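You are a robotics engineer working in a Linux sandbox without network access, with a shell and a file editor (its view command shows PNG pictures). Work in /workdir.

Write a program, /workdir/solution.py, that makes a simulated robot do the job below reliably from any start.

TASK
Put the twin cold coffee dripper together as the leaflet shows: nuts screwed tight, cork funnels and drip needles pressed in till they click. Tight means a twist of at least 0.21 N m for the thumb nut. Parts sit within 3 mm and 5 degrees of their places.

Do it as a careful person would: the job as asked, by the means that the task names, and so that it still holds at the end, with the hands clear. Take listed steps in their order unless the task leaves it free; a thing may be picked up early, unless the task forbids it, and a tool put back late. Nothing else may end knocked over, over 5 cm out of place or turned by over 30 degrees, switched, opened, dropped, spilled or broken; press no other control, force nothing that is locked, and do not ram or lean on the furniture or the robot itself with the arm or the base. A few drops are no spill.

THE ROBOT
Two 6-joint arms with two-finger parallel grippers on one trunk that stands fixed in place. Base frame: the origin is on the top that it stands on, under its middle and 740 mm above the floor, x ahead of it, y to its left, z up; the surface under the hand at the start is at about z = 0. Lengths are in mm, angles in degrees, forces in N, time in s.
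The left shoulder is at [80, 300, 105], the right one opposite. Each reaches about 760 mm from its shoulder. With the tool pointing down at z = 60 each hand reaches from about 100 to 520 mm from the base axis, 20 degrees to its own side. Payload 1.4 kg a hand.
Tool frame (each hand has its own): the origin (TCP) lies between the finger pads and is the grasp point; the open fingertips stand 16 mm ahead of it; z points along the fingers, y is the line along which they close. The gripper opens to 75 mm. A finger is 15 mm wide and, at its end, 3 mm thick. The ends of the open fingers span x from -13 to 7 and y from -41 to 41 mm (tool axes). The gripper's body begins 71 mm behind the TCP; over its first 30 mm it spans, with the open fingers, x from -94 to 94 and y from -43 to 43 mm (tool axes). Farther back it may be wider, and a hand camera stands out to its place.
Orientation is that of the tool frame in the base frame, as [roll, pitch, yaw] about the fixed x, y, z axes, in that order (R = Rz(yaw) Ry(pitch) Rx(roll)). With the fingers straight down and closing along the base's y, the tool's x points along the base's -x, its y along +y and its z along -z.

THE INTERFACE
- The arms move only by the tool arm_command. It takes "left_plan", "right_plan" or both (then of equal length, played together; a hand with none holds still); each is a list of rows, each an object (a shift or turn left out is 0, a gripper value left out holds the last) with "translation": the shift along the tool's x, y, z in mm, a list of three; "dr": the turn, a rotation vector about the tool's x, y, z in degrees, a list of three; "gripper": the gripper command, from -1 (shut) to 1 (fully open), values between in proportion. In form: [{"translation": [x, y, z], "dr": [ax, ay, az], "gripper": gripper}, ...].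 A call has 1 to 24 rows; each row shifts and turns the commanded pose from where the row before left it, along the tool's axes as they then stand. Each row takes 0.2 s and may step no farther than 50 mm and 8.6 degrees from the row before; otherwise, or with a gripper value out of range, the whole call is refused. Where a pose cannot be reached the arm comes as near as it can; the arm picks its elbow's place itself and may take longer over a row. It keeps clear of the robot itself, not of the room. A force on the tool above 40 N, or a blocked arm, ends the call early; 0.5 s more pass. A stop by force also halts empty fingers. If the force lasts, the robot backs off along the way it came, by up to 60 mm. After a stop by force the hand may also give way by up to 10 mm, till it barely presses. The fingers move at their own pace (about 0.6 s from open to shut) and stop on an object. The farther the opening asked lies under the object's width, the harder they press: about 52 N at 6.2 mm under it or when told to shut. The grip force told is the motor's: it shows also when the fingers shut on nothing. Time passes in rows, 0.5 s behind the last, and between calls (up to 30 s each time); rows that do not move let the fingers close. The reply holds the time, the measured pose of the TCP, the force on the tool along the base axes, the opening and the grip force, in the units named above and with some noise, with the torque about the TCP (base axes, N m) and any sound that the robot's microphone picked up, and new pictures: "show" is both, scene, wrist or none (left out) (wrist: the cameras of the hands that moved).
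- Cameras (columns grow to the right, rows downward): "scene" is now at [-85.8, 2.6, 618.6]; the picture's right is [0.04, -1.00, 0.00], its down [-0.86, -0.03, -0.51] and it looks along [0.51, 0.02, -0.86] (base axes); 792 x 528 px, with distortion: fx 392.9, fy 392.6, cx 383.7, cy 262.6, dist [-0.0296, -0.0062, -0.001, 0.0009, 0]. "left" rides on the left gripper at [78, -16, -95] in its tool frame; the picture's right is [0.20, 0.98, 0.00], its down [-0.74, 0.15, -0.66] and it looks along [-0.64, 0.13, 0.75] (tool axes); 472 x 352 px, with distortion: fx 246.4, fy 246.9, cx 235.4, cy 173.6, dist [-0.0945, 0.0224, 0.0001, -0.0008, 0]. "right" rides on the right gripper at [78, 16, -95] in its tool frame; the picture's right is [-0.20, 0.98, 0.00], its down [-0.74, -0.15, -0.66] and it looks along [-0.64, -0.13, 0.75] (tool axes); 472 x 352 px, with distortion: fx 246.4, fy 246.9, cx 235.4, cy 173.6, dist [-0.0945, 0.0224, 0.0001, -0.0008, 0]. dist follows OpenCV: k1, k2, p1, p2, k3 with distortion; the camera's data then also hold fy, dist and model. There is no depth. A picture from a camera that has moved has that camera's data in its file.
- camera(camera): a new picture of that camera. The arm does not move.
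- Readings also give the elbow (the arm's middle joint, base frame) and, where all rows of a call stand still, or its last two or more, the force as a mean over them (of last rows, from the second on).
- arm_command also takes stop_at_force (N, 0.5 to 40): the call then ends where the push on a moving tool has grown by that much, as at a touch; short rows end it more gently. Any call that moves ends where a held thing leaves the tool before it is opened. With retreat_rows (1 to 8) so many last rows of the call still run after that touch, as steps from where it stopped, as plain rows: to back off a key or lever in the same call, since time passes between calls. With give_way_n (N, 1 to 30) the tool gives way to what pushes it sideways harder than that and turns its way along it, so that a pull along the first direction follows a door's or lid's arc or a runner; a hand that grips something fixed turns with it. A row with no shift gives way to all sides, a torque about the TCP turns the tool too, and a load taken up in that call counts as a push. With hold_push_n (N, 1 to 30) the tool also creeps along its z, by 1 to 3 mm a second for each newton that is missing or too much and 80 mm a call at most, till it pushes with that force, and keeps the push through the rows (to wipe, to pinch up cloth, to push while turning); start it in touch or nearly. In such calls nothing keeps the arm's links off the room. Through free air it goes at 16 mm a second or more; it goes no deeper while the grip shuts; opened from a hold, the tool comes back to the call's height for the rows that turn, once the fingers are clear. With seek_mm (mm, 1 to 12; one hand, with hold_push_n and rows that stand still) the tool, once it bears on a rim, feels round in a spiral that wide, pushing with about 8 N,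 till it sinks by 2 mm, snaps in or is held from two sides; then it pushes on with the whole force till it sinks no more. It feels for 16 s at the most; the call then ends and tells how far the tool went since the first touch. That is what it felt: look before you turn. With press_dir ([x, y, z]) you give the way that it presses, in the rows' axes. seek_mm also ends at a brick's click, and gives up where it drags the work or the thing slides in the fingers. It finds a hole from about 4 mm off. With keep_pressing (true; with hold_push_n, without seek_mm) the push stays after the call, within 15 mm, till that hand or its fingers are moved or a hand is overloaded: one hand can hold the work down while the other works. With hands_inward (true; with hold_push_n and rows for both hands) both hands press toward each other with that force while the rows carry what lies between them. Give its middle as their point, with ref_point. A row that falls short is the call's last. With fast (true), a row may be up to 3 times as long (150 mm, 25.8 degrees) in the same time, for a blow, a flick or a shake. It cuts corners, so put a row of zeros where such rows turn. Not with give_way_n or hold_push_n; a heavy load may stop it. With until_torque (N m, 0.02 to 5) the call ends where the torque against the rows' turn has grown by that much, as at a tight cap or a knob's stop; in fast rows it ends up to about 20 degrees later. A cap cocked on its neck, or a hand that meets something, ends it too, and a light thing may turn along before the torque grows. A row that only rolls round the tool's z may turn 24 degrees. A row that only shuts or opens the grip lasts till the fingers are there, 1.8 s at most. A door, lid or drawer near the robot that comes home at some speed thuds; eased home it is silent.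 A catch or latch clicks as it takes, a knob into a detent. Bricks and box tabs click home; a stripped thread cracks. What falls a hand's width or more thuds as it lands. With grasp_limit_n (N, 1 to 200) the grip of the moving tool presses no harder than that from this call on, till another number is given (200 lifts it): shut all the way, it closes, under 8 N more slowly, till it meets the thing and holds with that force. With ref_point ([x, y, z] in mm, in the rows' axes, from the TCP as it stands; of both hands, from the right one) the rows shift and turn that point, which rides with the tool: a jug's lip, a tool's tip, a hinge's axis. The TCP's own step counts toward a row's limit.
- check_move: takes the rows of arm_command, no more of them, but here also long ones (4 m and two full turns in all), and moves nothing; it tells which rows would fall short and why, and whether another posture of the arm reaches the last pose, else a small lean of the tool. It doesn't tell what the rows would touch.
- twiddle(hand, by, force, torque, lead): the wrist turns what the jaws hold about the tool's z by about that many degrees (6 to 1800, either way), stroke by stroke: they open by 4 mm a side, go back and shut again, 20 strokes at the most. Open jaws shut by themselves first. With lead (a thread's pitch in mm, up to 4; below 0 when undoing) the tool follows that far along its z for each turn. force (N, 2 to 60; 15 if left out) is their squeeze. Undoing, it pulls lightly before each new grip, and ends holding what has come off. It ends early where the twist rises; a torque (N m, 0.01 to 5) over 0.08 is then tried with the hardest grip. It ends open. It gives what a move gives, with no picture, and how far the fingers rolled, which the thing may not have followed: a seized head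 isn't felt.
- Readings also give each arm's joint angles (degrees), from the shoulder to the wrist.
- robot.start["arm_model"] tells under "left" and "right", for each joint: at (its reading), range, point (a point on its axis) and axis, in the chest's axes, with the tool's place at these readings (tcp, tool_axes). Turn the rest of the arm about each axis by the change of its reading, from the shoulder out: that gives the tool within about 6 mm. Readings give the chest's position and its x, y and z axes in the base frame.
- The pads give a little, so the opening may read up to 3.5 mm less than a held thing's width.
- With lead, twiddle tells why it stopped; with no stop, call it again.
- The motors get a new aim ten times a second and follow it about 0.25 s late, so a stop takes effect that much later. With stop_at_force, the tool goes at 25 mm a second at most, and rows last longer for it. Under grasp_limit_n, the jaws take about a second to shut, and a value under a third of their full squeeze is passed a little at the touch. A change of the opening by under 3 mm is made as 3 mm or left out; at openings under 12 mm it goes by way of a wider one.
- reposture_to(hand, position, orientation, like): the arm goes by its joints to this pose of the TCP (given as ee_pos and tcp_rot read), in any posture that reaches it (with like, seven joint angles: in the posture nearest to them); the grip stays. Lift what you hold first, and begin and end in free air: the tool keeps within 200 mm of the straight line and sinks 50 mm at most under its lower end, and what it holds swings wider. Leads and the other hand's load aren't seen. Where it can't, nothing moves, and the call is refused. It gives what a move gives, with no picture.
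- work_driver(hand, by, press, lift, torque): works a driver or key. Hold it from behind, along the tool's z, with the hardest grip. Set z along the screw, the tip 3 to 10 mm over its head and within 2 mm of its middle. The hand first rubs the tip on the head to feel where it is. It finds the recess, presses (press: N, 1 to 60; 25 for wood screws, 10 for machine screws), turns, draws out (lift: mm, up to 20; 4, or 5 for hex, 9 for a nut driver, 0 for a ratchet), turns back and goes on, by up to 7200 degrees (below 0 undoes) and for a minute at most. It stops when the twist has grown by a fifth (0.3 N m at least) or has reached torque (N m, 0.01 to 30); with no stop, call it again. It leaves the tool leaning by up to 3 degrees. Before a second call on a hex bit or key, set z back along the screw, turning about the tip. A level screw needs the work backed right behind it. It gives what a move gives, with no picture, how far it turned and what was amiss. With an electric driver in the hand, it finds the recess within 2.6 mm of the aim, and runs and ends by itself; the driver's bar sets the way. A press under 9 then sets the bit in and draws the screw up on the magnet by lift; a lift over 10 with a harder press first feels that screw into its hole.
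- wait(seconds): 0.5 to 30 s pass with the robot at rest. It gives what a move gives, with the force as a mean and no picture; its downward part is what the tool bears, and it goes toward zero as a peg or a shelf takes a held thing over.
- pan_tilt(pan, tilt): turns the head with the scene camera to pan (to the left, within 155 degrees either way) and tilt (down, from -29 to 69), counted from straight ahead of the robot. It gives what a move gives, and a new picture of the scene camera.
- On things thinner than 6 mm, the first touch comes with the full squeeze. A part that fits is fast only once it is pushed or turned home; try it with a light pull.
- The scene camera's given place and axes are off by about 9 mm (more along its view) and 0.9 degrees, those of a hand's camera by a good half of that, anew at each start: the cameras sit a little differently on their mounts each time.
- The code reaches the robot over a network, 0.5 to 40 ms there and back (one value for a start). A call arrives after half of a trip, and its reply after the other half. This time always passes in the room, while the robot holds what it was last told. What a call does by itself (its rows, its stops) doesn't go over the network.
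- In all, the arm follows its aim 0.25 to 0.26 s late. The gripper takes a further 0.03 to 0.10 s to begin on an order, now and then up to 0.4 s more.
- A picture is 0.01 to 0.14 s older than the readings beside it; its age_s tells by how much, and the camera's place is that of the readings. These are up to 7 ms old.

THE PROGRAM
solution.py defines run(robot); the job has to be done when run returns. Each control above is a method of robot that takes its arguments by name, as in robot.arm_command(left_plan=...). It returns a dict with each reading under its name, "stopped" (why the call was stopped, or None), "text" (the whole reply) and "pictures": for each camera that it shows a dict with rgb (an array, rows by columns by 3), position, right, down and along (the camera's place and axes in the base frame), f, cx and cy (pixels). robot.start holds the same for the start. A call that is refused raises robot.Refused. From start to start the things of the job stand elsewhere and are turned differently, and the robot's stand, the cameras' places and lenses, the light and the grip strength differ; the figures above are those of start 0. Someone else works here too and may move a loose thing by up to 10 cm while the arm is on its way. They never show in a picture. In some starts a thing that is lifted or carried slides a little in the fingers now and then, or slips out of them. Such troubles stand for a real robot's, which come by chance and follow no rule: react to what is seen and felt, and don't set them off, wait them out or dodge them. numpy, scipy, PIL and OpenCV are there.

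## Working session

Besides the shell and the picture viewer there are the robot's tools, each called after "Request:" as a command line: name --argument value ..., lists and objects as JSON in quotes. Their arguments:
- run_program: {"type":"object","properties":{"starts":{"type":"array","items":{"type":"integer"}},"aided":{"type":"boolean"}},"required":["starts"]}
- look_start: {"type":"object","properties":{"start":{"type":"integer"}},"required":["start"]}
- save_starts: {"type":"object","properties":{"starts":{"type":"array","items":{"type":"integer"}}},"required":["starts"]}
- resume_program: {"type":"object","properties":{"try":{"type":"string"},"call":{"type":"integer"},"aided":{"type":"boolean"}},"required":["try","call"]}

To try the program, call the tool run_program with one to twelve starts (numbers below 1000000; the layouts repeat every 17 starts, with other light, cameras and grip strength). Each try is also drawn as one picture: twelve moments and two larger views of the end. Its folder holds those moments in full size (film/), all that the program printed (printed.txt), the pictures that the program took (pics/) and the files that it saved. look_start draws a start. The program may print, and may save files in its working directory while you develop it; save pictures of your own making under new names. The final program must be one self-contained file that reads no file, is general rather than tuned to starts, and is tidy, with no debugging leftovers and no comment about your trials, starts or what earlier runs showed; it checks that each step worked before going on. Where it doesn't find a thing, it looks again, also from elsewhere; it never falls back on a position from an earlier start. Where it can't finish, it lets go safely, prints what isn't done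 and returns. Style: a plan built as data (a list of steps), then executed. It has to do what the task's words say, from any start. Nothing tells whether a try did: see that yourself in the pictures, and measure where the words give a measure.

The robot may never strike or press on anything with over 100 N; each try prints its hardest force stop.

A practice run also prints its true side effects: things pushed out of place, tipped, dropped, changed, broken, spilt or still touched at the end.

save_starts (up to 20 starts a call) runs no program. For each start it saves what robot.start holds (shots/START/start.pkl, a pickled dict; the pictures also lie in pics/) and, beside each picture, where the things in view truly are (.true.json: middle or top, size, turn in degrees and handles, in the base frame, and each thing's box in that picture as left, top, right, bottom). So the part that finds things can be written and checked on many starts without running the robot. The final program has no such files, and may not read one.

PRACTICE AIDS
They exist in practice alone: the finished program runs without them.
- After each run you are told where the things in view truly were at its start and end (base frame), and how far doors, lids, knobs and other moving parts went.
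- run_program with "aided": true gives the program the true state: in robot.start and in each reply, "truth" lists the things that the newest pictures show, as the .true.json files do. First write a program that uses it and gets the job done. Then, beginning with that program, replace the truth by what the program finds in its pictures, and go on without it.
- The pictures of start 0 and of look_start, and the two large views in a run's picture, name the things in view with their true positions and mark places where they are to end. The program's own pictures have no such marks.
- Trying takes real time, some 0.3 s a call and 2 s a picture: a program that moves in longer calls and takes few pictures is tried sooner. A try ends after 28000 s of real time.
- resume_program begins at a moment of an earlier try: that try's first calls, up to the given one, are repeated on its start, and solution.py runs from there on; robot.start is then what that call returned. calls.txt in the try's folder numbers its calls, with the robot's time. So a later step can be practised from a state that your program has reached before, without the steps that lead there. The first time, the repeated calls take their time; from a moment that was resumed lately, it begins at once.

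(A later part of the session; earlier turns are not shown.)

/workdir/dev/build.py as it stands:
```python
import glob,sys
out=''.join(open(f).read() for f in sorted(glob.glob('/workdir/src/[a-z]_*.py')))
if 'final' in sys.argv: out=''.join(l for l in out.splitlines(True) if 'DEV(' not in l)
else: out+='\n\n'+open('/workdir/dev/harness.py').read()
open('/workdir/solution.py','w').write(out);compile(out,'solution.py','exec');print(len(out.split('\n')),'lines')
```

```bash
cd /workdir; d=$(ls -d runs/* | tail -1); echo $d; grep -v -E "^  #|^settle|^route|^inhand|^locate|pic v" $d/log.txt | cut -c1-190 | tail -n +20 | head -50; python3 dev/build.py final; python3 -m py_compile solution.py; diff solution.py /tmp/final_071.py
```

```text
runs/079_start208
poise [-0.09 -0.25  2.54]
lower [ 1.14  1.07  7.4   0.46 -0.62 -0.12] 4.0 12
NOTE misplaced
VERIFY fit the left lid [ 0.53  0.27  3.26  6.06 -4.78  0.  ] 0.33 0.8
   truth lid [373.0, -30.0, 279.0] [265.0, 292.0] tilt 8 yaw 68.0 | believed-true [-3.79  8.19] 2.0 tilt 0.0
pinch left 78.76 -50.12 -148.15
VERIFY fit the left lid [ 1.83 -1.11 -1.27 -0.12 -0.5   0.  ] 0.72 0.72
   truth lid [370.0, -31.0, 275.0] [267.0, 283.0] tilt 0 yaw 67.0 | believed-true [-0.79  9.19] -0.0 tilt 0.0
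FINAL [('shelf', [371.0, -80.0, 131.0], 0), ('leg', [370.0, -195.0, 80.0], 0), ('flask', [371.0, -130.0, 55.0], 0), ('cup', [372.0, -130.0, 152.0], 0), ('tank', [372.0, -130.0, 226.0], 0), (
END sim 1291.4 real 122 cpu 5 rss 156
2734 lines
1862d1861
<     lag: float = 3.0  # by how much it may have stayed above that
1881c1880
<     "lid": Seat(STATIONS, 267, (34, 7.5), "tank", 0.4, ("needle", "tank"), lead=-0.6, stop=5, lag=1.5),
---
>     "lid": Seat(STATIONS, 267, (34, 7.5), "tank", 0.4, ("needle", "tank"), lead=-0.6, stop=5),
2012,2013c2011
<         clearance = self.clearance(arm)
<         screens = [thing for thing in self.world.things + ROBOT_BODY if not thing.hides(target[None], target + UP)[0]]  # but those around it
---
>         clearance, screens = self.clearance(arm), [thing for thing in self.world.things + ROBOT_BODY if thing.distance(target) > 0]
2453c2451
<     def pass_rim(self, goal, rim, end, seat, allowance):
---
>     def pass_rim(self, goal, rim, end, shove, allowance):
2457c2455
<             if not self.lower(goal, rim - 6, rim - 3.5 + allowance, seat.shove):
---
>             if not self.lower(goal, rim - 6, rim - 3.5 + allowance, shove):
2460,2461c2458
<         lag = seat.lag if end == seat.stop else 3
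<         return self.lower(goal, end - 2, end + min(lag, 0.4 * rim) + allowance, seat.shove)
---
>         return self.lower(goal, end - 2, end + min(3, 0.4 * rim) + allowance, shove)
2482c2479
<                 if self.pass_rim(goal, rim, end, seat, min(0.6 * number, 1.5) * (rim < 8)):
---
>                 if self.pass_rim(goal, rim, end, seat.shove, min(0.6 * number, 1.5) * (rim < 8)):
2495c2492,2493
<         self.verify(self.leave(), step)
---
>         if not self.seems_seated(self.leave(), step):
>             self.inspect(step)
2506,2507c2504,2505
<     def verify(self, view, step, pinches=4):
<         """Make sure that a part sits in its place: by one picture if that leaves no doubt, else by a closer look."""
---
>     def seems_seated(self, view, step):
>         """Whether one picture leaves no doubt that a part sits in its place."""
2513c2511
<         suited, others = view.suited_to(thing.kind), [seen for other, seen in sighting.copies.items() if other is not thing]
---
>         view, others = view.suited_to(thing.kind), [seen for other, seen in sighting.copies.items() if other is not thing]
2515,2539c2513,2516
<         align([suited], [seated], others, expected, [1.5, 1.5, 1.5, 0.7, 0.7, 0], search=True)
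<         off = align([suited], [astray], others, expected, [3, 3, 4, 4, 4, 0], search=True)
<         match, rival = suited.bears_out(seated, others), suited.bears_out(astray, others)
<         if thing.kind == "lid" and rival > max(0.6, match + 0.2) and norm(off[3:5]) > 4:  # close-ups from above would hardly show that
<             if not pinches:
<                 raise DeadEnd("the lid stays cocked on its tank")
<             self.verify(self.pinch_home(step, astray.pose[:2, Z]), step, pinches - 1)
<         elif match < 0.5 * sure(thing.kind) or (rival > 1.15 * match + 0.03 and not looks_seated(thing, off)):
<             self.inspect(step, [view])
< 
<     def pinch_home(self, step, lean):
<         """Pinch a cocked lid and its tank together, along the way it leans, so that it drops in; lifting it would lift both."""
<         berth, options = self.fastening_berth(step), []
<         berth = replace(berth, pose=raised(berth.pose, 1.5))
<         for arm in self.arms:
<             for grasps in (turn(Z, np.array(ANY_TURN, float)) @ berth.hold.grasp(angle) for angle in berth.hold.leans):
<                 merits, along = berth.merits(arm, grasps), np.abs((berth.pose @ grasps)[:, :2, Y] @ lean) / norm(lean)
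<                 options += [(merits[k] + 50 * along[k], arm, grasps[k]) for k in np.flatnonzero(merits > GOOD_MERIT)]
<         if not options:
<             raise DeadEnd("neither hand can get at the cocked lid")
<         _, arm, grasp = max(options, key=lambda option: option[0])
<         self.approach(step, berth, arm, grasp)
<         arm.follow([arm.aim], opening=0, rest=4)
<         self.release(berth.hold.opening)
<         return self.leave()
---
>         align([view], [seated], others, expected, [1.5, 1.5, 1.5, 0.7, 0.7, 0], search=True)
>         off = align([view], [astray], others, expected, [3, 3, 4, 4, 4, 0], search=True)
>         match, rival = view.bears_out(seated, others), view.bears_out(astray, others)
>         return match > 0.5 * sure(thing.kind) and (rival < 1.15 * match + 0.03 or looks_seated(thing, off))
2541c2518
<     def inspect(self, step, fallback=()):
---
>     def inspect(self, step):
2544c2521
<         views = self.close_ups(thing) or fallback
---
>         views = self.close_ups(thing)
```

Request:
run_program --starts '[109,110,111,112,113,114,115,116,117,118]'

```text
start 109: the program ran to its end; ended at 1329 s after 413 calls; force stops 0; side effects: none; picture: runs/080_start109/film.png
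truly, at the start (base frame, mm): dripper shelf middle [245.0, 170.0, 17.0], turned -90.0 degrees; dripper leg middle [490.0, 220.0, 76.0], turned -90.0 degrees; coffee flask middle [111.0, 459.0, 36.0], turned 148.0 degrees; grounds cup middle [402.0, 452.0, 34.0], turned -92.0 degrees; mesh filter middle [487.0, 507.0, 30.0], turned 83.0 degrees; water tank middle [610.0, 484.0, 48.0], turned 108.0 degrees; tank lid middle [248.0, 519.0, 8.0], turned -70.0 degrees; dripper leg middle [490.0, 120.0, 76.0], turned -90.0 degrees; coffee flask middle [310.0, -138.0, 36.0], turned 141.0 degrees; grounds cup middle [160.0, -147.0, 34.0], turned 167.0 degrees; mesh filter middle [467.0, -51.0, 30.0], turned 96.0 degrees; water tank middle [540.0, -157.0, 48.0], turned 34.0 degrees; tank lid middle [475.0, 33.0, 8.0], turned 93.0 degrees; cork funnel middle [363.0, 374.0, 8.0], turned 101.0 degrees; thumb nut middle [157.0, 307.0, 8.0], turned 148.0 degrees; drip needle middle [230.0, -17.0, 52.0], turned 90.0 degrees
truly, at the end (base frame, mm): dripper shelf middle [370.0, 171.0, 131.0], turned -90.0 degrees; dripper leg middle [370.0, 55.0, 80.0], turned -90.0 degrees; coffee flask middle [371.0, 220.0, 55.0], turned 66.0 degrees; grounds cup middle [402.0, 452.0, 34.0], turned -92.0 degrees; mesh filter middle [488.0, 507.0, 30.0], turned 84.0 degrees; water tank middle [610.0, 484.0, 48.0], turned 108.0 degrees; tank lid middle [248.0, 519.0, 8.0], turned -70.0 degrees; dripper leg middle [370.0, 285.0, 80.0], turned -90.0 degrees; coffee flask middle [371.0, 119.0, 55.0], turned -158.0 degrees; grounds cup middle [160.0, -147.0, 34.0], turned 167.0 degrees; mesh filter middle [467.0, -51.0, 30.0], turned 96.0 degrees; water tank middle [540.0, -157.0, 48.0], turned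 34.0 degrees; tank lid middle [475.0, 33.0, 8.0], turned 93.0 degrees; cork funnel middle [371.0, 220.0, 92.0], turned 103.0 degrees; thumb nut middle [461.0, 517.0, 16.0], turned 83.0 degrees; drip needle middle [230.0, -17.0, 52.0], turned 90.0 degrees
Stopped, because no nut is to be found. Not done: fit the right nut, tighten the right nut, fit the left cup, fit the right cup, fit the left filter, fit the right filter, fit the left tank, fit the right tank, fit the left needle, press the left needle, fit the right needle, press the right needle, fit the left lid, fit the right lid.

start 110: the program ran to its end; ended at 1186 s after 537 calls; force stops 0; side effects: none; picture: runs/080_start110/film.png
truly, at the start (base frame, mm): dripper shelf middle [245.0, 70.0, 17.0], turned -90.0 degrees; dripper leg middle [490.0, 120.0, 76.0], turned -90.0 degrees; coffee flask middle [494.0, 335.0, 36.0], turned -150.0 degrees; grounds cup middle [478.0, 220.0, 34.0], turned -31.0 degrees; water tank middle [340.0, 349.0, 48.0], turned -116.0 degrees; tank lid middle [607.0, 354.0, 8.0], turned -65.0 degrees; dripper leg middle [490.0, 20.0, 76.0], turned -90.0 degrees; coffee flask middle [320.0, -175.0, 36.0], turned -175.0 degrees; grounds cup middle [159.0, 2.0, 34.0], turned -91.0 degrees; mesh filter middle [625.0, -208.0, 30.0], turned 83.0 degrees; water tank middle [73.0, -97.0, 48.0], turned 117.0 degrees; tank lid middle [445.0, -148.0, 8.0], turned 92.0 degrees; thumb nut middle [66.0, 131.0, 8.0], turned -29.0 degrees; drip needle middle [230.0, -117.0, 52.0], turned 90.0 degrees; cork funnel middle [488.0, -245.0, 8.0], turned 125.0 degrees; thumb nut middle [172.0, 68.0, 8.0], turned -61.0 degrees
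truly, at the end (base frame, mm): dripper shelf middle [370.0, 69.0, 131.0], turned -90.0 degrees; dripper leg middle [370.0, 185.0, 80.0], turned -90.0 degrees; coffee flask middle [371.0, 120.0, 55.0], turned 161.0 degrees; grounds cup middle [371.0, 119.0, 152.0], turned -41.0 degrees; water tank middle [371.0, 119.0, 226.0], turned -153.0 degrees; tank lid middle [372.0, 18.0, 275.0], turned -84.0 degrees; dripper leg middle [370.0, -45.0, 80.0], turned -90.0 degrees; coffee flask middle [371.0, 20.0, 55.0], turned -175.0 degrees; grounds cup middle [371.0, 19.0, 152.0], turned -20.0 degrees; water tank middle [372.0, 19.0, 226.0], turned -120.0 degrees; tank lid middle [371.0, 119.0, 275.0], turned 76.0 degrees; cork funnel middle [371.0, 120.0, 92.0], turned -102.0 degrees; thumb nut middle [370.0, -45.0, 144.0], turned 177.0 degrees; drip needle middle [371.0, 119.0, 256.0], turned 121.0 degrees; cork funnel middle [371.0, 20.0, 92.0], turned 146.0 degrees; thumb nut middle [370.0, 185.0, 144.0], turned -12.0 degrees

start 111: the program ran to its end; ended at 1049 s after 497 calls; force stops 0; side effects: none; picture: runs/080_start111/film.png
truly, at the start (base frame, mm): dripper shelf middle [245.0, 270.0, 17.0], turned -90.0 degrees; dripper leg middle [490.0, 320.0, 76.0], turned -90.0 degrees; coffee flask middle [485.0, 500.0, 36.0], turned -78.0 degrees; grounds cup middle [130.0, 560.0, 34.0], turned 94.0 degrees; mesh filter middle [490.0, 402.0, 30.0], turned 72.0 degrees; water tank middle [337.0, 571.0, 48.0], turned -70.0 degrees; tank lid middle [628.0, 606.0, 8.0], turned -56.0 degrees; dripper leg middle [490.0, 220.0, 76.0], turned -90.0 degrees; coffee flask middle [313.0, 47.0, 36.0], turned 12.0 degrees; grounds cup middle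 [587.0, 3.0, 34.0], turned -97.0 degrees; mesh filter middle [472.0, 146.0, 30.0], turned 153.0 degrees; water tank middle [494.0, -27.0, 48.0], turned -59.0 degrees; tank lid middle [464.0, 66.0, 8.0], turned 7.0 degrees; cork funnel middle [325.0, 473.0, 8.0], turned 128.0 degrees; thumb nut middle [218.0, 483.0, 8.0], turned -111.0 degrees; drip needle middle [230.0, 83.0, 52.0], turned 90.0 degrees
truly, at the end (base frame, mm): dripper shelf middle [370.0, 270.0, 131.0], turned -90.0 degrees; dripper leg middle [370.0, 385.0, 80.0], turned -90.0 degrees; coffee flask middle [371.0, 219.0, 55.0], turned -158.0 degrees; grounds cup middle [370.0, 320.0, 152.0], turned 23.0 degrees; water tank middle [371.0, 320.0, 226.0], turned -111.0 degrees; tank lid middle [371.0, 221.0, 275.0], turned -75.0 degrees; dripper leg middle [370.0, 155.0, 80.0], turned -91.0 degrees; coffee flask middle [371.0, 319.0, 55.0], turned 62.0 degrees; grounds cup middle [371.0, 220.0, 152.0], turned -96.0 degrees; water tank middle [371.0, 221.0, 226.0], turned -29.0 degrees; tank lid middle [371.0, 321.0, 275.0], turned 27.0 degrees; cork funnel middle [371.0, 319.0, 92.0], turned 167.0 degrees; thumb nut middle [370.0, 385.0, 144.0], turned -165.0 degrees; drip needle middle [371.0, 320.0, 256.0], turned 161.0 degrees; cork funnel middle [371.0, 219.0, 92.0], turned 15.0 degrees; thumb nut middle [370.0, 155.0, 144.0], turned -143.0 degrees

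start 112: the program ran to its end; ended at 1167 s after 548 calls; force stops 0; side effects: none; picture: runs/080_start112/film.png
truly, at the start (base frame, mm): dripper shelf middle [245.0, 20.0, 17.0], turned -90.0 degrees; dripper leg middle [490.0, 70.0, 76.0], turned -90.0 degrees; coffee flask middle [260.0, 315.0, 36.0], turned -119.0 degrees; grounds cup middle [348.0, 271.0, 34.0], turned -67.0 degrees; mesh filter middle [131.0, 164.0, 30.0], turned -144.0 degrees; water tank middle [609.0, 327.0, 48.0], turned -33.0 degrees; tank lid middle [491.0, 266.0, 8.0], turned 89.0 degrees; dripper leg middle [490.0, -30.0, 76.0], turned -90.0 degrees; coffee flask middle [292.0, -273.0, 36.0], turned 155.0 degrees; grounds cup middle [382.0, -276.0, 34.0], turned 5.0 degrees; mesh filter middle [165.0, -211.0, 30.0], turned -17.0 degrees; water tank middle [498.0, -263.0, 48.0], turned 155.0 degrees; tank lid middle [639.0, -257.0, 8.0], turned -95.0 degrees; cork funnel middle [151.0, -7.0, 8.0], turned 86.0 degrees; thumb nut middle [186.0, 318.0, 8.0], turned -141.0 degrees; drip needle middle [230.0, -167.0, 52.0], turned 90.0 degrees
truly, at the end (base frame, mm): dripper shelf middle [371.0, 19.0, 131.0], turned -90.0 degrees; dripper leg middle [370.0, 135.0, 80.0], turned -90.0 degrees; coffee flask middle [371.0, 70.0, 55.0], turned -168.0 degrees; grounds cup middle [371.0, -30.0, 152.0], turned -117.0 degrees; water tank middle [371.0, -29.0, 226.0], turned -73.0 degrees; tank lid middle [371.0, 69.0, 275.0], turned 69.0 degrees; dripper leg middle [370.0, -95.0, 80.0], turned -90.0 degrees; coffee flask middle [371.0, -31.0, 55.0], turned -175.0 degrees; grounds cup middle [371.0, 69.0, 152.0], turned 56.0 degrees; water tank middle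 [370.0, 68.0, 226.0], turned -154.0 degrees; tank lid middle [371.0, -29.0, 275.0], turned -75.0 degrees; cork funnel middle [371.0, 70.0, 92.0], turned 56.0 degrees; thumb nut middle [370.0, -95.0, 144.0], turned 64.0 degrees; drip needle middle [370.0, 68.0, 256.0], turned 120.0 degrees; cork funnel middle [371.0, -31.0, 92.0], turned -150.0 degrees; thumb nut middle [370.0, 135.0, 144.0], turned -81.0 degrees

start 113: the program ran to its end; ended at 1434 s after 699 calls; force stops 0; side effects: none; picture: runs/080_start113/film.png
truly, at the start (base frame, mm): dripper shelf middle [245.0, -30.0, 17.0], turned -90.0 degrees; dripper leg middle [490.0, 20.0, 76.0], turned -90.0 degrees; coffee flask middle [279.0, 182.0, 36.0], turned 114.0 degrees; grounds cup middle [477.0, 263.0, 34.0], turned -100.0 degrees; mesh filter middle [117.0, 0.0, 30.0], turned -94.0 degrees; water tank middle [248.0, 361.0, 48.0], turned -39.0 degrees; tank lid middle [479.0, 155.0, 8.0], turned 102.0 degrees; dripper leg middle [490.0, -80.0, 76.0], turned -90.0 degrees; coffee flask middle [463.0, -242.0, 36.0], turned -105.0 degrees; grounds cup middle [49.0, -126.0, 34.0], turned -123.0 degrees; mesh filter middle [157.0, -202.0, 30.0], turned 9.0 degrees; water tank middle [519.0, -340.0, 48.0], turned -102.0 degrees; tank lid middle [390.0, -329.0, 8.0], turned -72.0 degrees; cork funnel middle [117.0, 117.0, 8.0], turned -144.0 degrees; thumb nut middle [412.0, 285.0, 8.0], turned -70.0 degrees; drip needle middle [230.0, -217.0, 52.0], turned 90.0 degrees
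truly, at the end (base frame, mm): dripper shelf middle [367.0, -32.0, 131.0], turned -88.0 degrees; dripper leg middle [364.0, 84.0, 80.0], turned -89.0 degrees; coffee flask middle [367.0, -81.0, 55.0], turned 96.0 degrees; grounds cup middle [366.0, 19.0, 152.0], turned -164.0 degrees; water tank middle [367.0, 19.0, 226.0], turned -108.0 degrees; tank lid middle [367.0, 19.0, 275.0], turned 82.0 degrees; dripper leg middle [370.0, -146.0, 80.0], turned -89.0 degrees; coffee flask middle [366.0, 19.0, 55.0], turned -73.0 degrees; grounds cup middle [369.0, -82.0, 152.0], turned -31.0 degrees; water tank middle [369.0, -82.0, 226.0], turned -79.0 degrees; tank lid middle [370.0, -81.0, 275.0], turned -44.0 degrees; cork funnel middle [366.0, 19.0, 92.0], turned -93.0 degrees; thumb nut middle [370.0, -146.0, 144.0], turned -74.0 degrees; drip needle middle [367.0, 19.0, 256.0], turned 121.0 degrees; cork funnel middle [367.0, -81.0, 92.0], turned 86.0 degrees; thumb nut middle [364.0, 84.0, 144.0], turned -165.0 degrees

start 114: the program ran to its end; ended at 1090 s after 513 calls; force stops 0; side effects: none; picture: runs/080_start114/film.png
truly, at the start (base frame, mm): dripper shelf middle [245.0, 70.0, 17.0], turned -90.0 degrees; dripper leg middle [490.0, 120.0, 76.0], turned -90.0 degrees; coffee flask middle [532.0, 351.0, 36.0], turned -130.0 degrees; grounds cup middle [207.0, 459.0, 34.0], turned -34.0 degrees; mesh filter middle [406.0, 339.0, 30.0], turned -125.0 degrees; water tank middle [568.0, 444.0, 48.0], turned -60.0 degrees; tank lid middle [481.0, 196.0, 8.0], turned -70.0 degrees; dripper leg middle [490.0, 20.0, 76.0], turned -90.0 degrees; coffee flask middle [400.0, -132.0, 36.0], turned 75.0 degrees; grounds cup middle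 [508.0, -236.0, 34.0], turned -15.0 degrees; mesh filter middle [106.0, -88.0, 30.0], turned -176.0 degrees; water tank middle [414.0, -224.0, 48.0], turned 160.0 degrees; tank lid middle [159.0, -193.0, 8.0], turned 148.0 degrees; cork funnel middle [161.0, 258.0, 8.0], turned -64.0 degrees; thumb nut middle [158.0, 170.0, 8.0], turned 134.0 degrees; drip needle middle [230.0, -117.0, 52.0], turned 90.0 degrees
truly, at the end (base frame, mm): dripper shelf middle [370.0, 69.0, 131.0], turned -90.0 degrees; dripper leg middle [370.0, 185.0, 80.0], turned -90.0 degrees; coffee flask middle [370.0, 20.0, 55.0], turned 170.0 degrees; grounds cup middle [369.0, 118.0, 152.0], turned -113.0 degrees; water tank middle [369.0, 118.0, 226.0], turned -159.0 degrees; tank lid middle [371.0, 18.0, 275.0], turned -25.0 degrees; dripper leg middle [370.0, -45.0, 80.0], turned -90.0 degrees; coffee flask middle [369.0, 120.0, 55.0], turned 112.0 degrees; grounds cup middle [371.0, 19.0, 152.0], turned 55.0 degrees; water tank middle [371.0, 19.0, 226.0], turned -149.0 degrees; tank lid middle [370.0, 118.0, 275.0], turned -102.0 degrees; cork funnel middle [370.0, 20.0, 92.0], turned -115.0 degrees; thumb nut middle [370.0, -45.0, 144.0], turned 85.0 degrees; drip needle middle [369.0, 118.0, 256.0], turned 130.0 degrees; cork funnel middle [369.0, 120.0, 92.0], turned 62.0 degrees; thumb nut middle [370.0, 185.0, 144.0], turned -123.0 degrees

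start 115: the program ran to its end; ended at 993 s after 492 calls; force stops 0; side effects: none; picture: runs/080_start115/film.png
truly, at the start (base frame, mm): dripper shelf middle [245.0, 270.0, 17.0], turned -90.0 degrees; dripper leg middle [490.0, 320.0, 76.0], turned -90.0 degrees; coffee flask middle [191.0, 646.0, 36.0], turned -82.0 degrees; grounds cup middle [421.0, 526.0, 34.0], turned -170.0 degrees; mesh filter middle [296.0, 523.0, 30.0], turned -8.0 degrees; water tank middle [513.0, 605.0, 48.0], turned -169.0 degrees; tank lid middle [480.0, 399.0, 8.0], turned 105.0 degrees; dripper leg middle [490.0, 220.0, 76.0], turned -90.0 degrees; coffee flask middle [100.0, 83.0, 36.0], turned -38.0 degrees; grounds cup middle [136.0, 177.0, 34.0], turned 80.0 degrees; mesh filter middle [385.0, 53.0, 30.0], turned -177.0 degrees; water tank middle [607.0, -58.0, 48.0], turned 0.0 degrees; tank lid middle [505.0, -26.0, 8.0], turned -97.0 degrees; cork funnel middle [78.0, 484.0, 8.0], turned 118.0 degrees; thumb nut middle [156.0, 384.0, 8.0], turned 158.0 degrees; drip needle middle [230.0, 83.0, 52.0], turned 90.0 degrees
truly, at the end (base frame, mm): dripper shelf middle [370.0, 270.0, 131.0], turned -89.0 degrees; dripper leg middle [370.0, 385.0, 80.0], turned -90.0 degrees; coffee flask middle [370.0, 320.0, 55.0], turned -152.0 degrees; grounds cup middle [370.0, 320.0, 152.0], turned 161.0 degrees; water tank middle [371.0, 319.0, 226.0], turned 112.0 degrees; tank lid middle [371.0, 219.0, 275.0], turned 166.0 degrees; dripper leg middle [370.0, 155.0, 80.0], turned -90.0 degrees; coffee flask middle [370.0, 220.0, 55.0], turned 13.0 degrees; grounds cup middle [371.0, 220.0, 152.0], turned 101.0 degrees; water tank middle [372.0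, 219.0, 226.0], turned 21.0 degrees; tank lid middle [370.0, 319.0, 275.0], turned -58.0 degrees; cork funnel middle [370.0, 220.0, 92.0], turned 8.0 degrees; thumb nut middle [370.0, 155.0, 144.0], turned 40.0 degrees; drip needle middle [371.0, 319.0, 256.0], turned 131.0 degrees; cork funnel middle [370.0, 320.0, 92.0], turned 167.0 degrees; thumb nut middle [370.0, 385.0, 144.0], turned -115.0 degrees

start 116: the program ran to its end; ended at 1034 s after 516 calls; force stops 0; side effects: none; picture: runs/080_start116/film.png
truly, at the start (base frame, mm): dripper shelf middle [245.0, 270.0, 17.0], turned -90.0 degrees; dripper leg middle [490.0, 320.0, 76.0], turned -90.0 degrees; coffee flask middle [321.0, 595.0, 36.0], turned 24.0 degrees; grounds cup middle [472.0, 596.0, 34.0], turned 162.0 degrees; mesh filter middle [253.0, 502.0, 30.0], turned 87.0 degrees; water tank middle [588.0, 541.0, 48.0], turned 108.0 degrees; tank lid middle [409.0, 469.0, 8.0], turned 70.0 degrees; dripper leg middle [490.0, 220.0, 76.0], turned -90.0 degrees; coffee flask middle [364.0, 56.0, 36.0], turned 1.0 degrees; grounds cup middle [343.0, -46.0, 34.0], turned -60.0 degrees; mesh filter middle [489.0, 141.0, 30.0], turned -91.0 degrees; water tank middle [451.0, 63.0, 48.0], turned -82.0 degrees; tank lid middle [149.0, -10.0, 8.0], turned 108.0 degrees; cork funnel middle [75.0, 496.0, 8.0], turned -133.0 degrees; thumb nut middle [308.0, 456.0, 8.0], turned 174.0 degrees; drip needle middle [230.0, 83.0, 52.0], turned 90.0 degrees
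truly, at the end (base frame, mm): dripper shelf middle [370.0, 270.0, 131.0], turned -89.0 degrees; dripper leg middle [370.0, 385.0, 80.0], turned -90.0 degrees; coffee flask middle [369.0, 221.0, 55.0], turned -56.0 degrees; grounds cup middle [371.0, 221.0, 152.0], turned 52.0 degrees; water tank middle [372.0, 221.0, 226.0], turned 121.0 degrees; tank lid middle [372.0, 222.0, 275.0], turned 90.0 degrees; dripper leg middle [370.0, 155.0, 80.0], turned -90.0 degrees; coffee flask middle [371.0, 320.0, 55.0], turned 31.0 degrees; grounds cup middle [370.0, 320.0, 152.0], turned 32.0 degrees; water tank middle [370.0, 319.0, 226.0], turned -58.0 degrees; tank lid middle [371.0, 319.0, 275.0], turned 168.0 degrees; cork funnel middle [371.0, 320.0, 92.0], turned 137.0 degrees; thumb nut middle [370.0, 385.0, 144.0], turned 154.0 degrees; drip needle middle [370.0, 319.0, 256.0], turned 131.0 degrees; cork funnel middle [369.0, 221.0, 92.0], turned -110.0 degrees; thumb nut middle [370.0, 155.0, 144.0], turned 9.0 degrees

start 117: the program ran to its end; ended at 1143 s after 531 calls; force stops 0; side effects: none; picture: runs/080_start117/film.png
truly, at the start (base frame, mm): dripper shelf middle [245.0, 170.0, 17.0], turned -90.0 degrees; dripper leg middle [490.0, 220.0, 76.0], turned -90.0 degrees; coffee flask middle [185.0, 427.0, 36.0], turned -37.0 degrees; grounds cup middle [514.0, 551.0, 34.0], turned -114.0 degrees; mesh filter middle [266.0, 544.0, 30.0], turned 178.0 degrees; water tank middle [304.0, 373.0, 48.0], turned 159.0 degrees; tank lid middle [548.0, 437.0, 8.0], turned 160.0 degrees; dripper leg middle [490.0, 120.0, 76.0], turned -90.0 degrees; coffee flask middle [54.0, 100.0, 36.0], turned 1.0 degrees; grounds cup middle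 [368.0, -137.0, 34.0], turned 44.0 degrees; mesh filter middle [479.0, -15.0, 30.0], turned -82.0 degrees; water tank middle [553.0, -165.0, 48.0], turned 84.0 degrees; tank lid middle [352.0, -40.0, 8.0], turned -127.0 degrees; cork funnel middle [452.0, 442.0, 8.0], turned 168.0 degrees; thumb nut middle [166.0, 264.0, 8.0], turned 162.0 degrees; drip needle middle [230.0, -17.0, 52.0], turned 90.0 degrees
truly, at the end (base frame, mm): dripper shelf middle [370.0, 170.0, 131.0], turned -89.0 degrees; dripper leg middle [370.0, 285.0, 80.0], turned -90.0 degrees; coffee flask middle [371.0, 221.0, 55.0], turned -108.0 degrees; grounds cup middle [371.0, 120.0, 152.0], turned 129.0 degrees; water tank middle [370.0, 220.0, 226.0], turned 128.0 degrees; tank lid middle [371.0, 118.0, 275.0], turned 139.0 degrees; dripper leg middle [370.0, 55.0, 80.0], turned -91.0 degrees; coffee flask middle [370.0, 121.0, 55.0], turned 90.0 degrees; grounds cup middle [370.0, 220.0, 152.0], turned 125.0 degrees; water tank middle [371.0, 119.0, 226.0], turned 144.0 degrees; tank lid middle [371.0, 220.0, 275.0], turned -178.0 degrees; cork funnel middle [370.0, 121.0, 92.0], turned 137.0 degrees; thumb nut middle [370.0, 55.0, 144.0], turned 115.0 degrees; drip needle middle [370.0, 220.0, 256.0], turned 150.0 degrees; cork funnel middle [371.0, 221.0, 92.0], turned 130.0 degrees; thumb nut middle [370.0, 285.0, 144.0], turned -142.0 degrees

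start 118: the program ran to its end; ended at 1101 s after 532 calls; force stops 0; side effects: none; picture: runs/080_start118/film.png
truly, at the start (base frame, mm): dripper shelf middle [245.0, 270.0, 17.0], turned -90.0 degrees; dripper leg middle [490.0, 320.0, 76.0], turned -90.0 degrees; coffee flask middle [279.0, 643.0, 36.0], turned 8.0 degrees; grounds cup middle [119.0, 487.0, 34.0], turned 65.0 degrees; mesh filter middle [396.0, 480.0, 30.0], turned 103.0 degrees; water tank middle [481.0, 470.0, 48.0], turned -125.0 degrees; tank lid middle [500.0, 586.0, 8.0], turned 31.0 degrees; dripper leg middle [490.0, 220.0, 76.0], turned -90.0 degrees; coffee flask middle [134.0, -31.0, 36.0], turned 81.0 degrees; grounds cup middle [372.0, 64.0, 34.0], turned 167.0 degrees; mesh filter middle [236.0, -35.0, 30.0], turned 154.0 degrees; water tank middle [579.0, -7.0, 48.0], turned 132.0 degrees; tank lid middle [476.0, 147.0, 8.0], turned 161.0 degrees; cork funnel middle [309.0, 551.0, 8.0], turned -173.0 degrees; thumb nut middle [411.0, 550.0, 8.0], turned -92.0 degrees; drip needle middle [230.0, 83.0, 52.0], turned 90.0 degrees
truly, at the end (base frame, mm): dripper shelf middle [370.0, 270.0, 131.0], turned -89.0 degrees; dripper leg middle [370.0, 385.0, 80.0], turned -91.0 degrees; coffee flask middle [369.0, 221.0, 55.0], turned -46.0 degrees; grounds cup middle [370.0, 320.0, 152.0], turned -23.0 degrees; water tank middle [371.0, 320.0, 226.0], turned -123.0 degrees; tank lid middle [371.0, 320.0, 275.0], turned 65.0 degrees; dripper leg middle [370.0, 156.0, 80.0], turned -90.0 degrees; coffee flask middle [370.0, 319.0, 55.0], turned -179.0 degrees; grounds cup middle [371.0, 220.0, 152.0], turned 118.0 degrees; water tank middle [372.0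, 221.0, 226.0], turned 114.0 degrees; tank lid middle [372.0, 221.0, 275.0], turned -98.0 degrees; cork funnel middle [369.0, 221.0, 92.0], turned -132.0 degrees; thumb nut middle [370.0, 385.0, 144.0], turned -114.0 degrees; drip needle middle [371.0, 320.0, 256.0], turned 134.0 degrees; cork funnel middle [370.0, 319.0, 92.0], turned 75.0 degrees; thumb nut middle [370.0, 156.0, 144.0], turned -105.0 degrees
```

```bash
cd /workdir; for d in runs/080_start*; do echo "== $d"; cat $d/printed.txt | tail -5; done; ls runs/080_start113 runs/080_start109; grep -c . runs/080_start113/calls.txt
```

```text
== runs/080_start109
Stopped, because no nut is to be found. Not done: fit the right nut, tighten the right nut, fit the left cup, fit the right cup, fit the left filter, fit the right filter, fit the left tank, fit the right tank, fit the left needle, press the left needle, fit the right needle, press the right needle, fit the left lid, fit the right lid.
== runs/080_start110
== runs/080_start111
== runs/080_start112
== runs/080_start113
== runs/080_start114
== runs/080_start115
== runs/080_start116
== runs/080_start117
== runs/080_start118
runs/080_start109:
calls.txt
film
film.png
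pics
printed.txt
solution.py

runs/080_start113:
calls.txt
film
film.png
pics
printed.txt
solution.py
699
```

View /workdir/runs/080_start113/film.png

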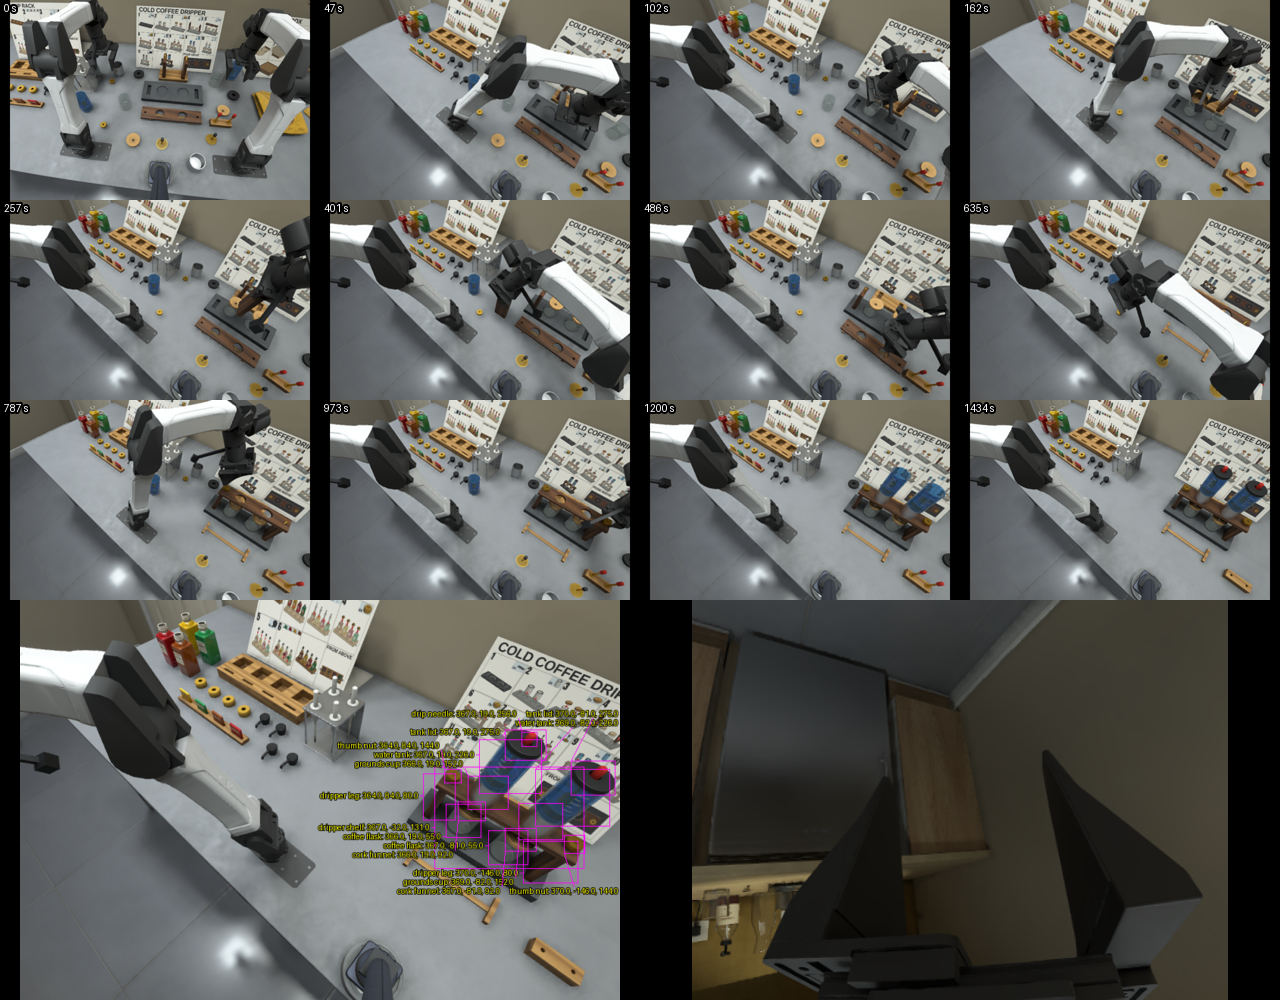

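View /workdir/runs/080_start109/film.png

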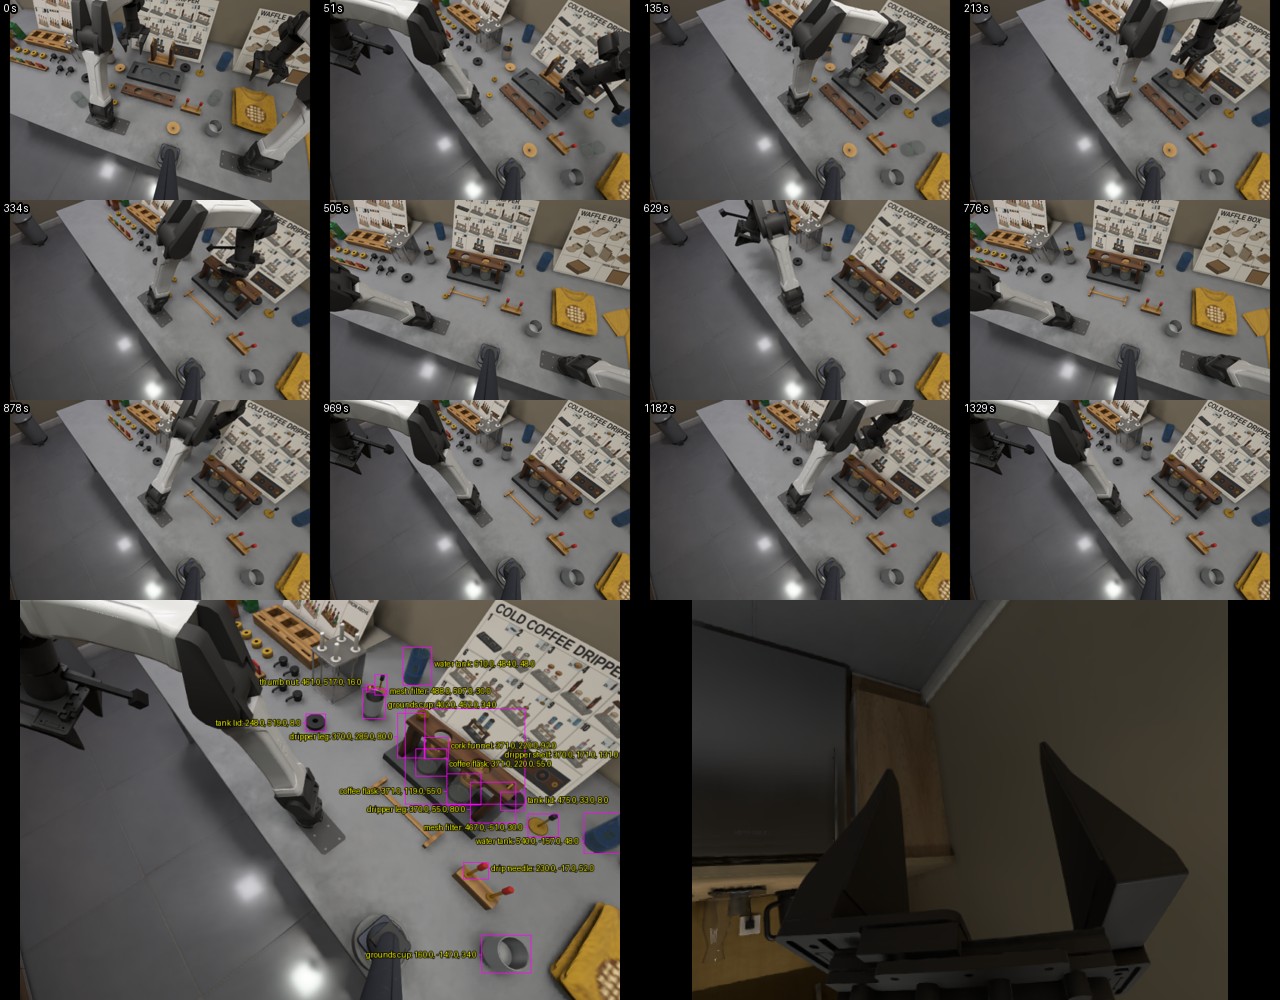

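```bash
cd /workdir; head -3 runs/080_start109/calls.txt | cut -c1-220; for d in runs/080_start*; do echo "$d: slip/thud lines $(grep -ciE 'slip|thud|left the|fell|drop' $d/calls.txt)  twiddles $(grep -c twiddle $d/calls.txt)"; done; cmp solution.py runs/080_start118/solution.py && echo same
```

```text
1 1.0 s reposture_to
2 6.3 s arm_command
3 7.8 s arm_command
runs/080_start109: slip/thud lines 0  twiddles 0
runs/080_start110: slip/thud lines 0  twiddles 0
runs/080_start111: slip/thud lines 0  twiddles 0
runs/080_start112: slip/thud lines 0  twiddles 0
runs/080_start113: slip/thud lines 0  twiddles 0
runs/080_start114: slip/thud lines 0  twiddles 0
runs/080_start115: slip/thud lines 0  twiddles 0
runs/080_start116: slip/thud lines 0  twiddles 0
runs/080_start117: slip/thud lines 0  twiddles 0
runs/080_start118: slip/thud lines 0  twiddles 0
same
```

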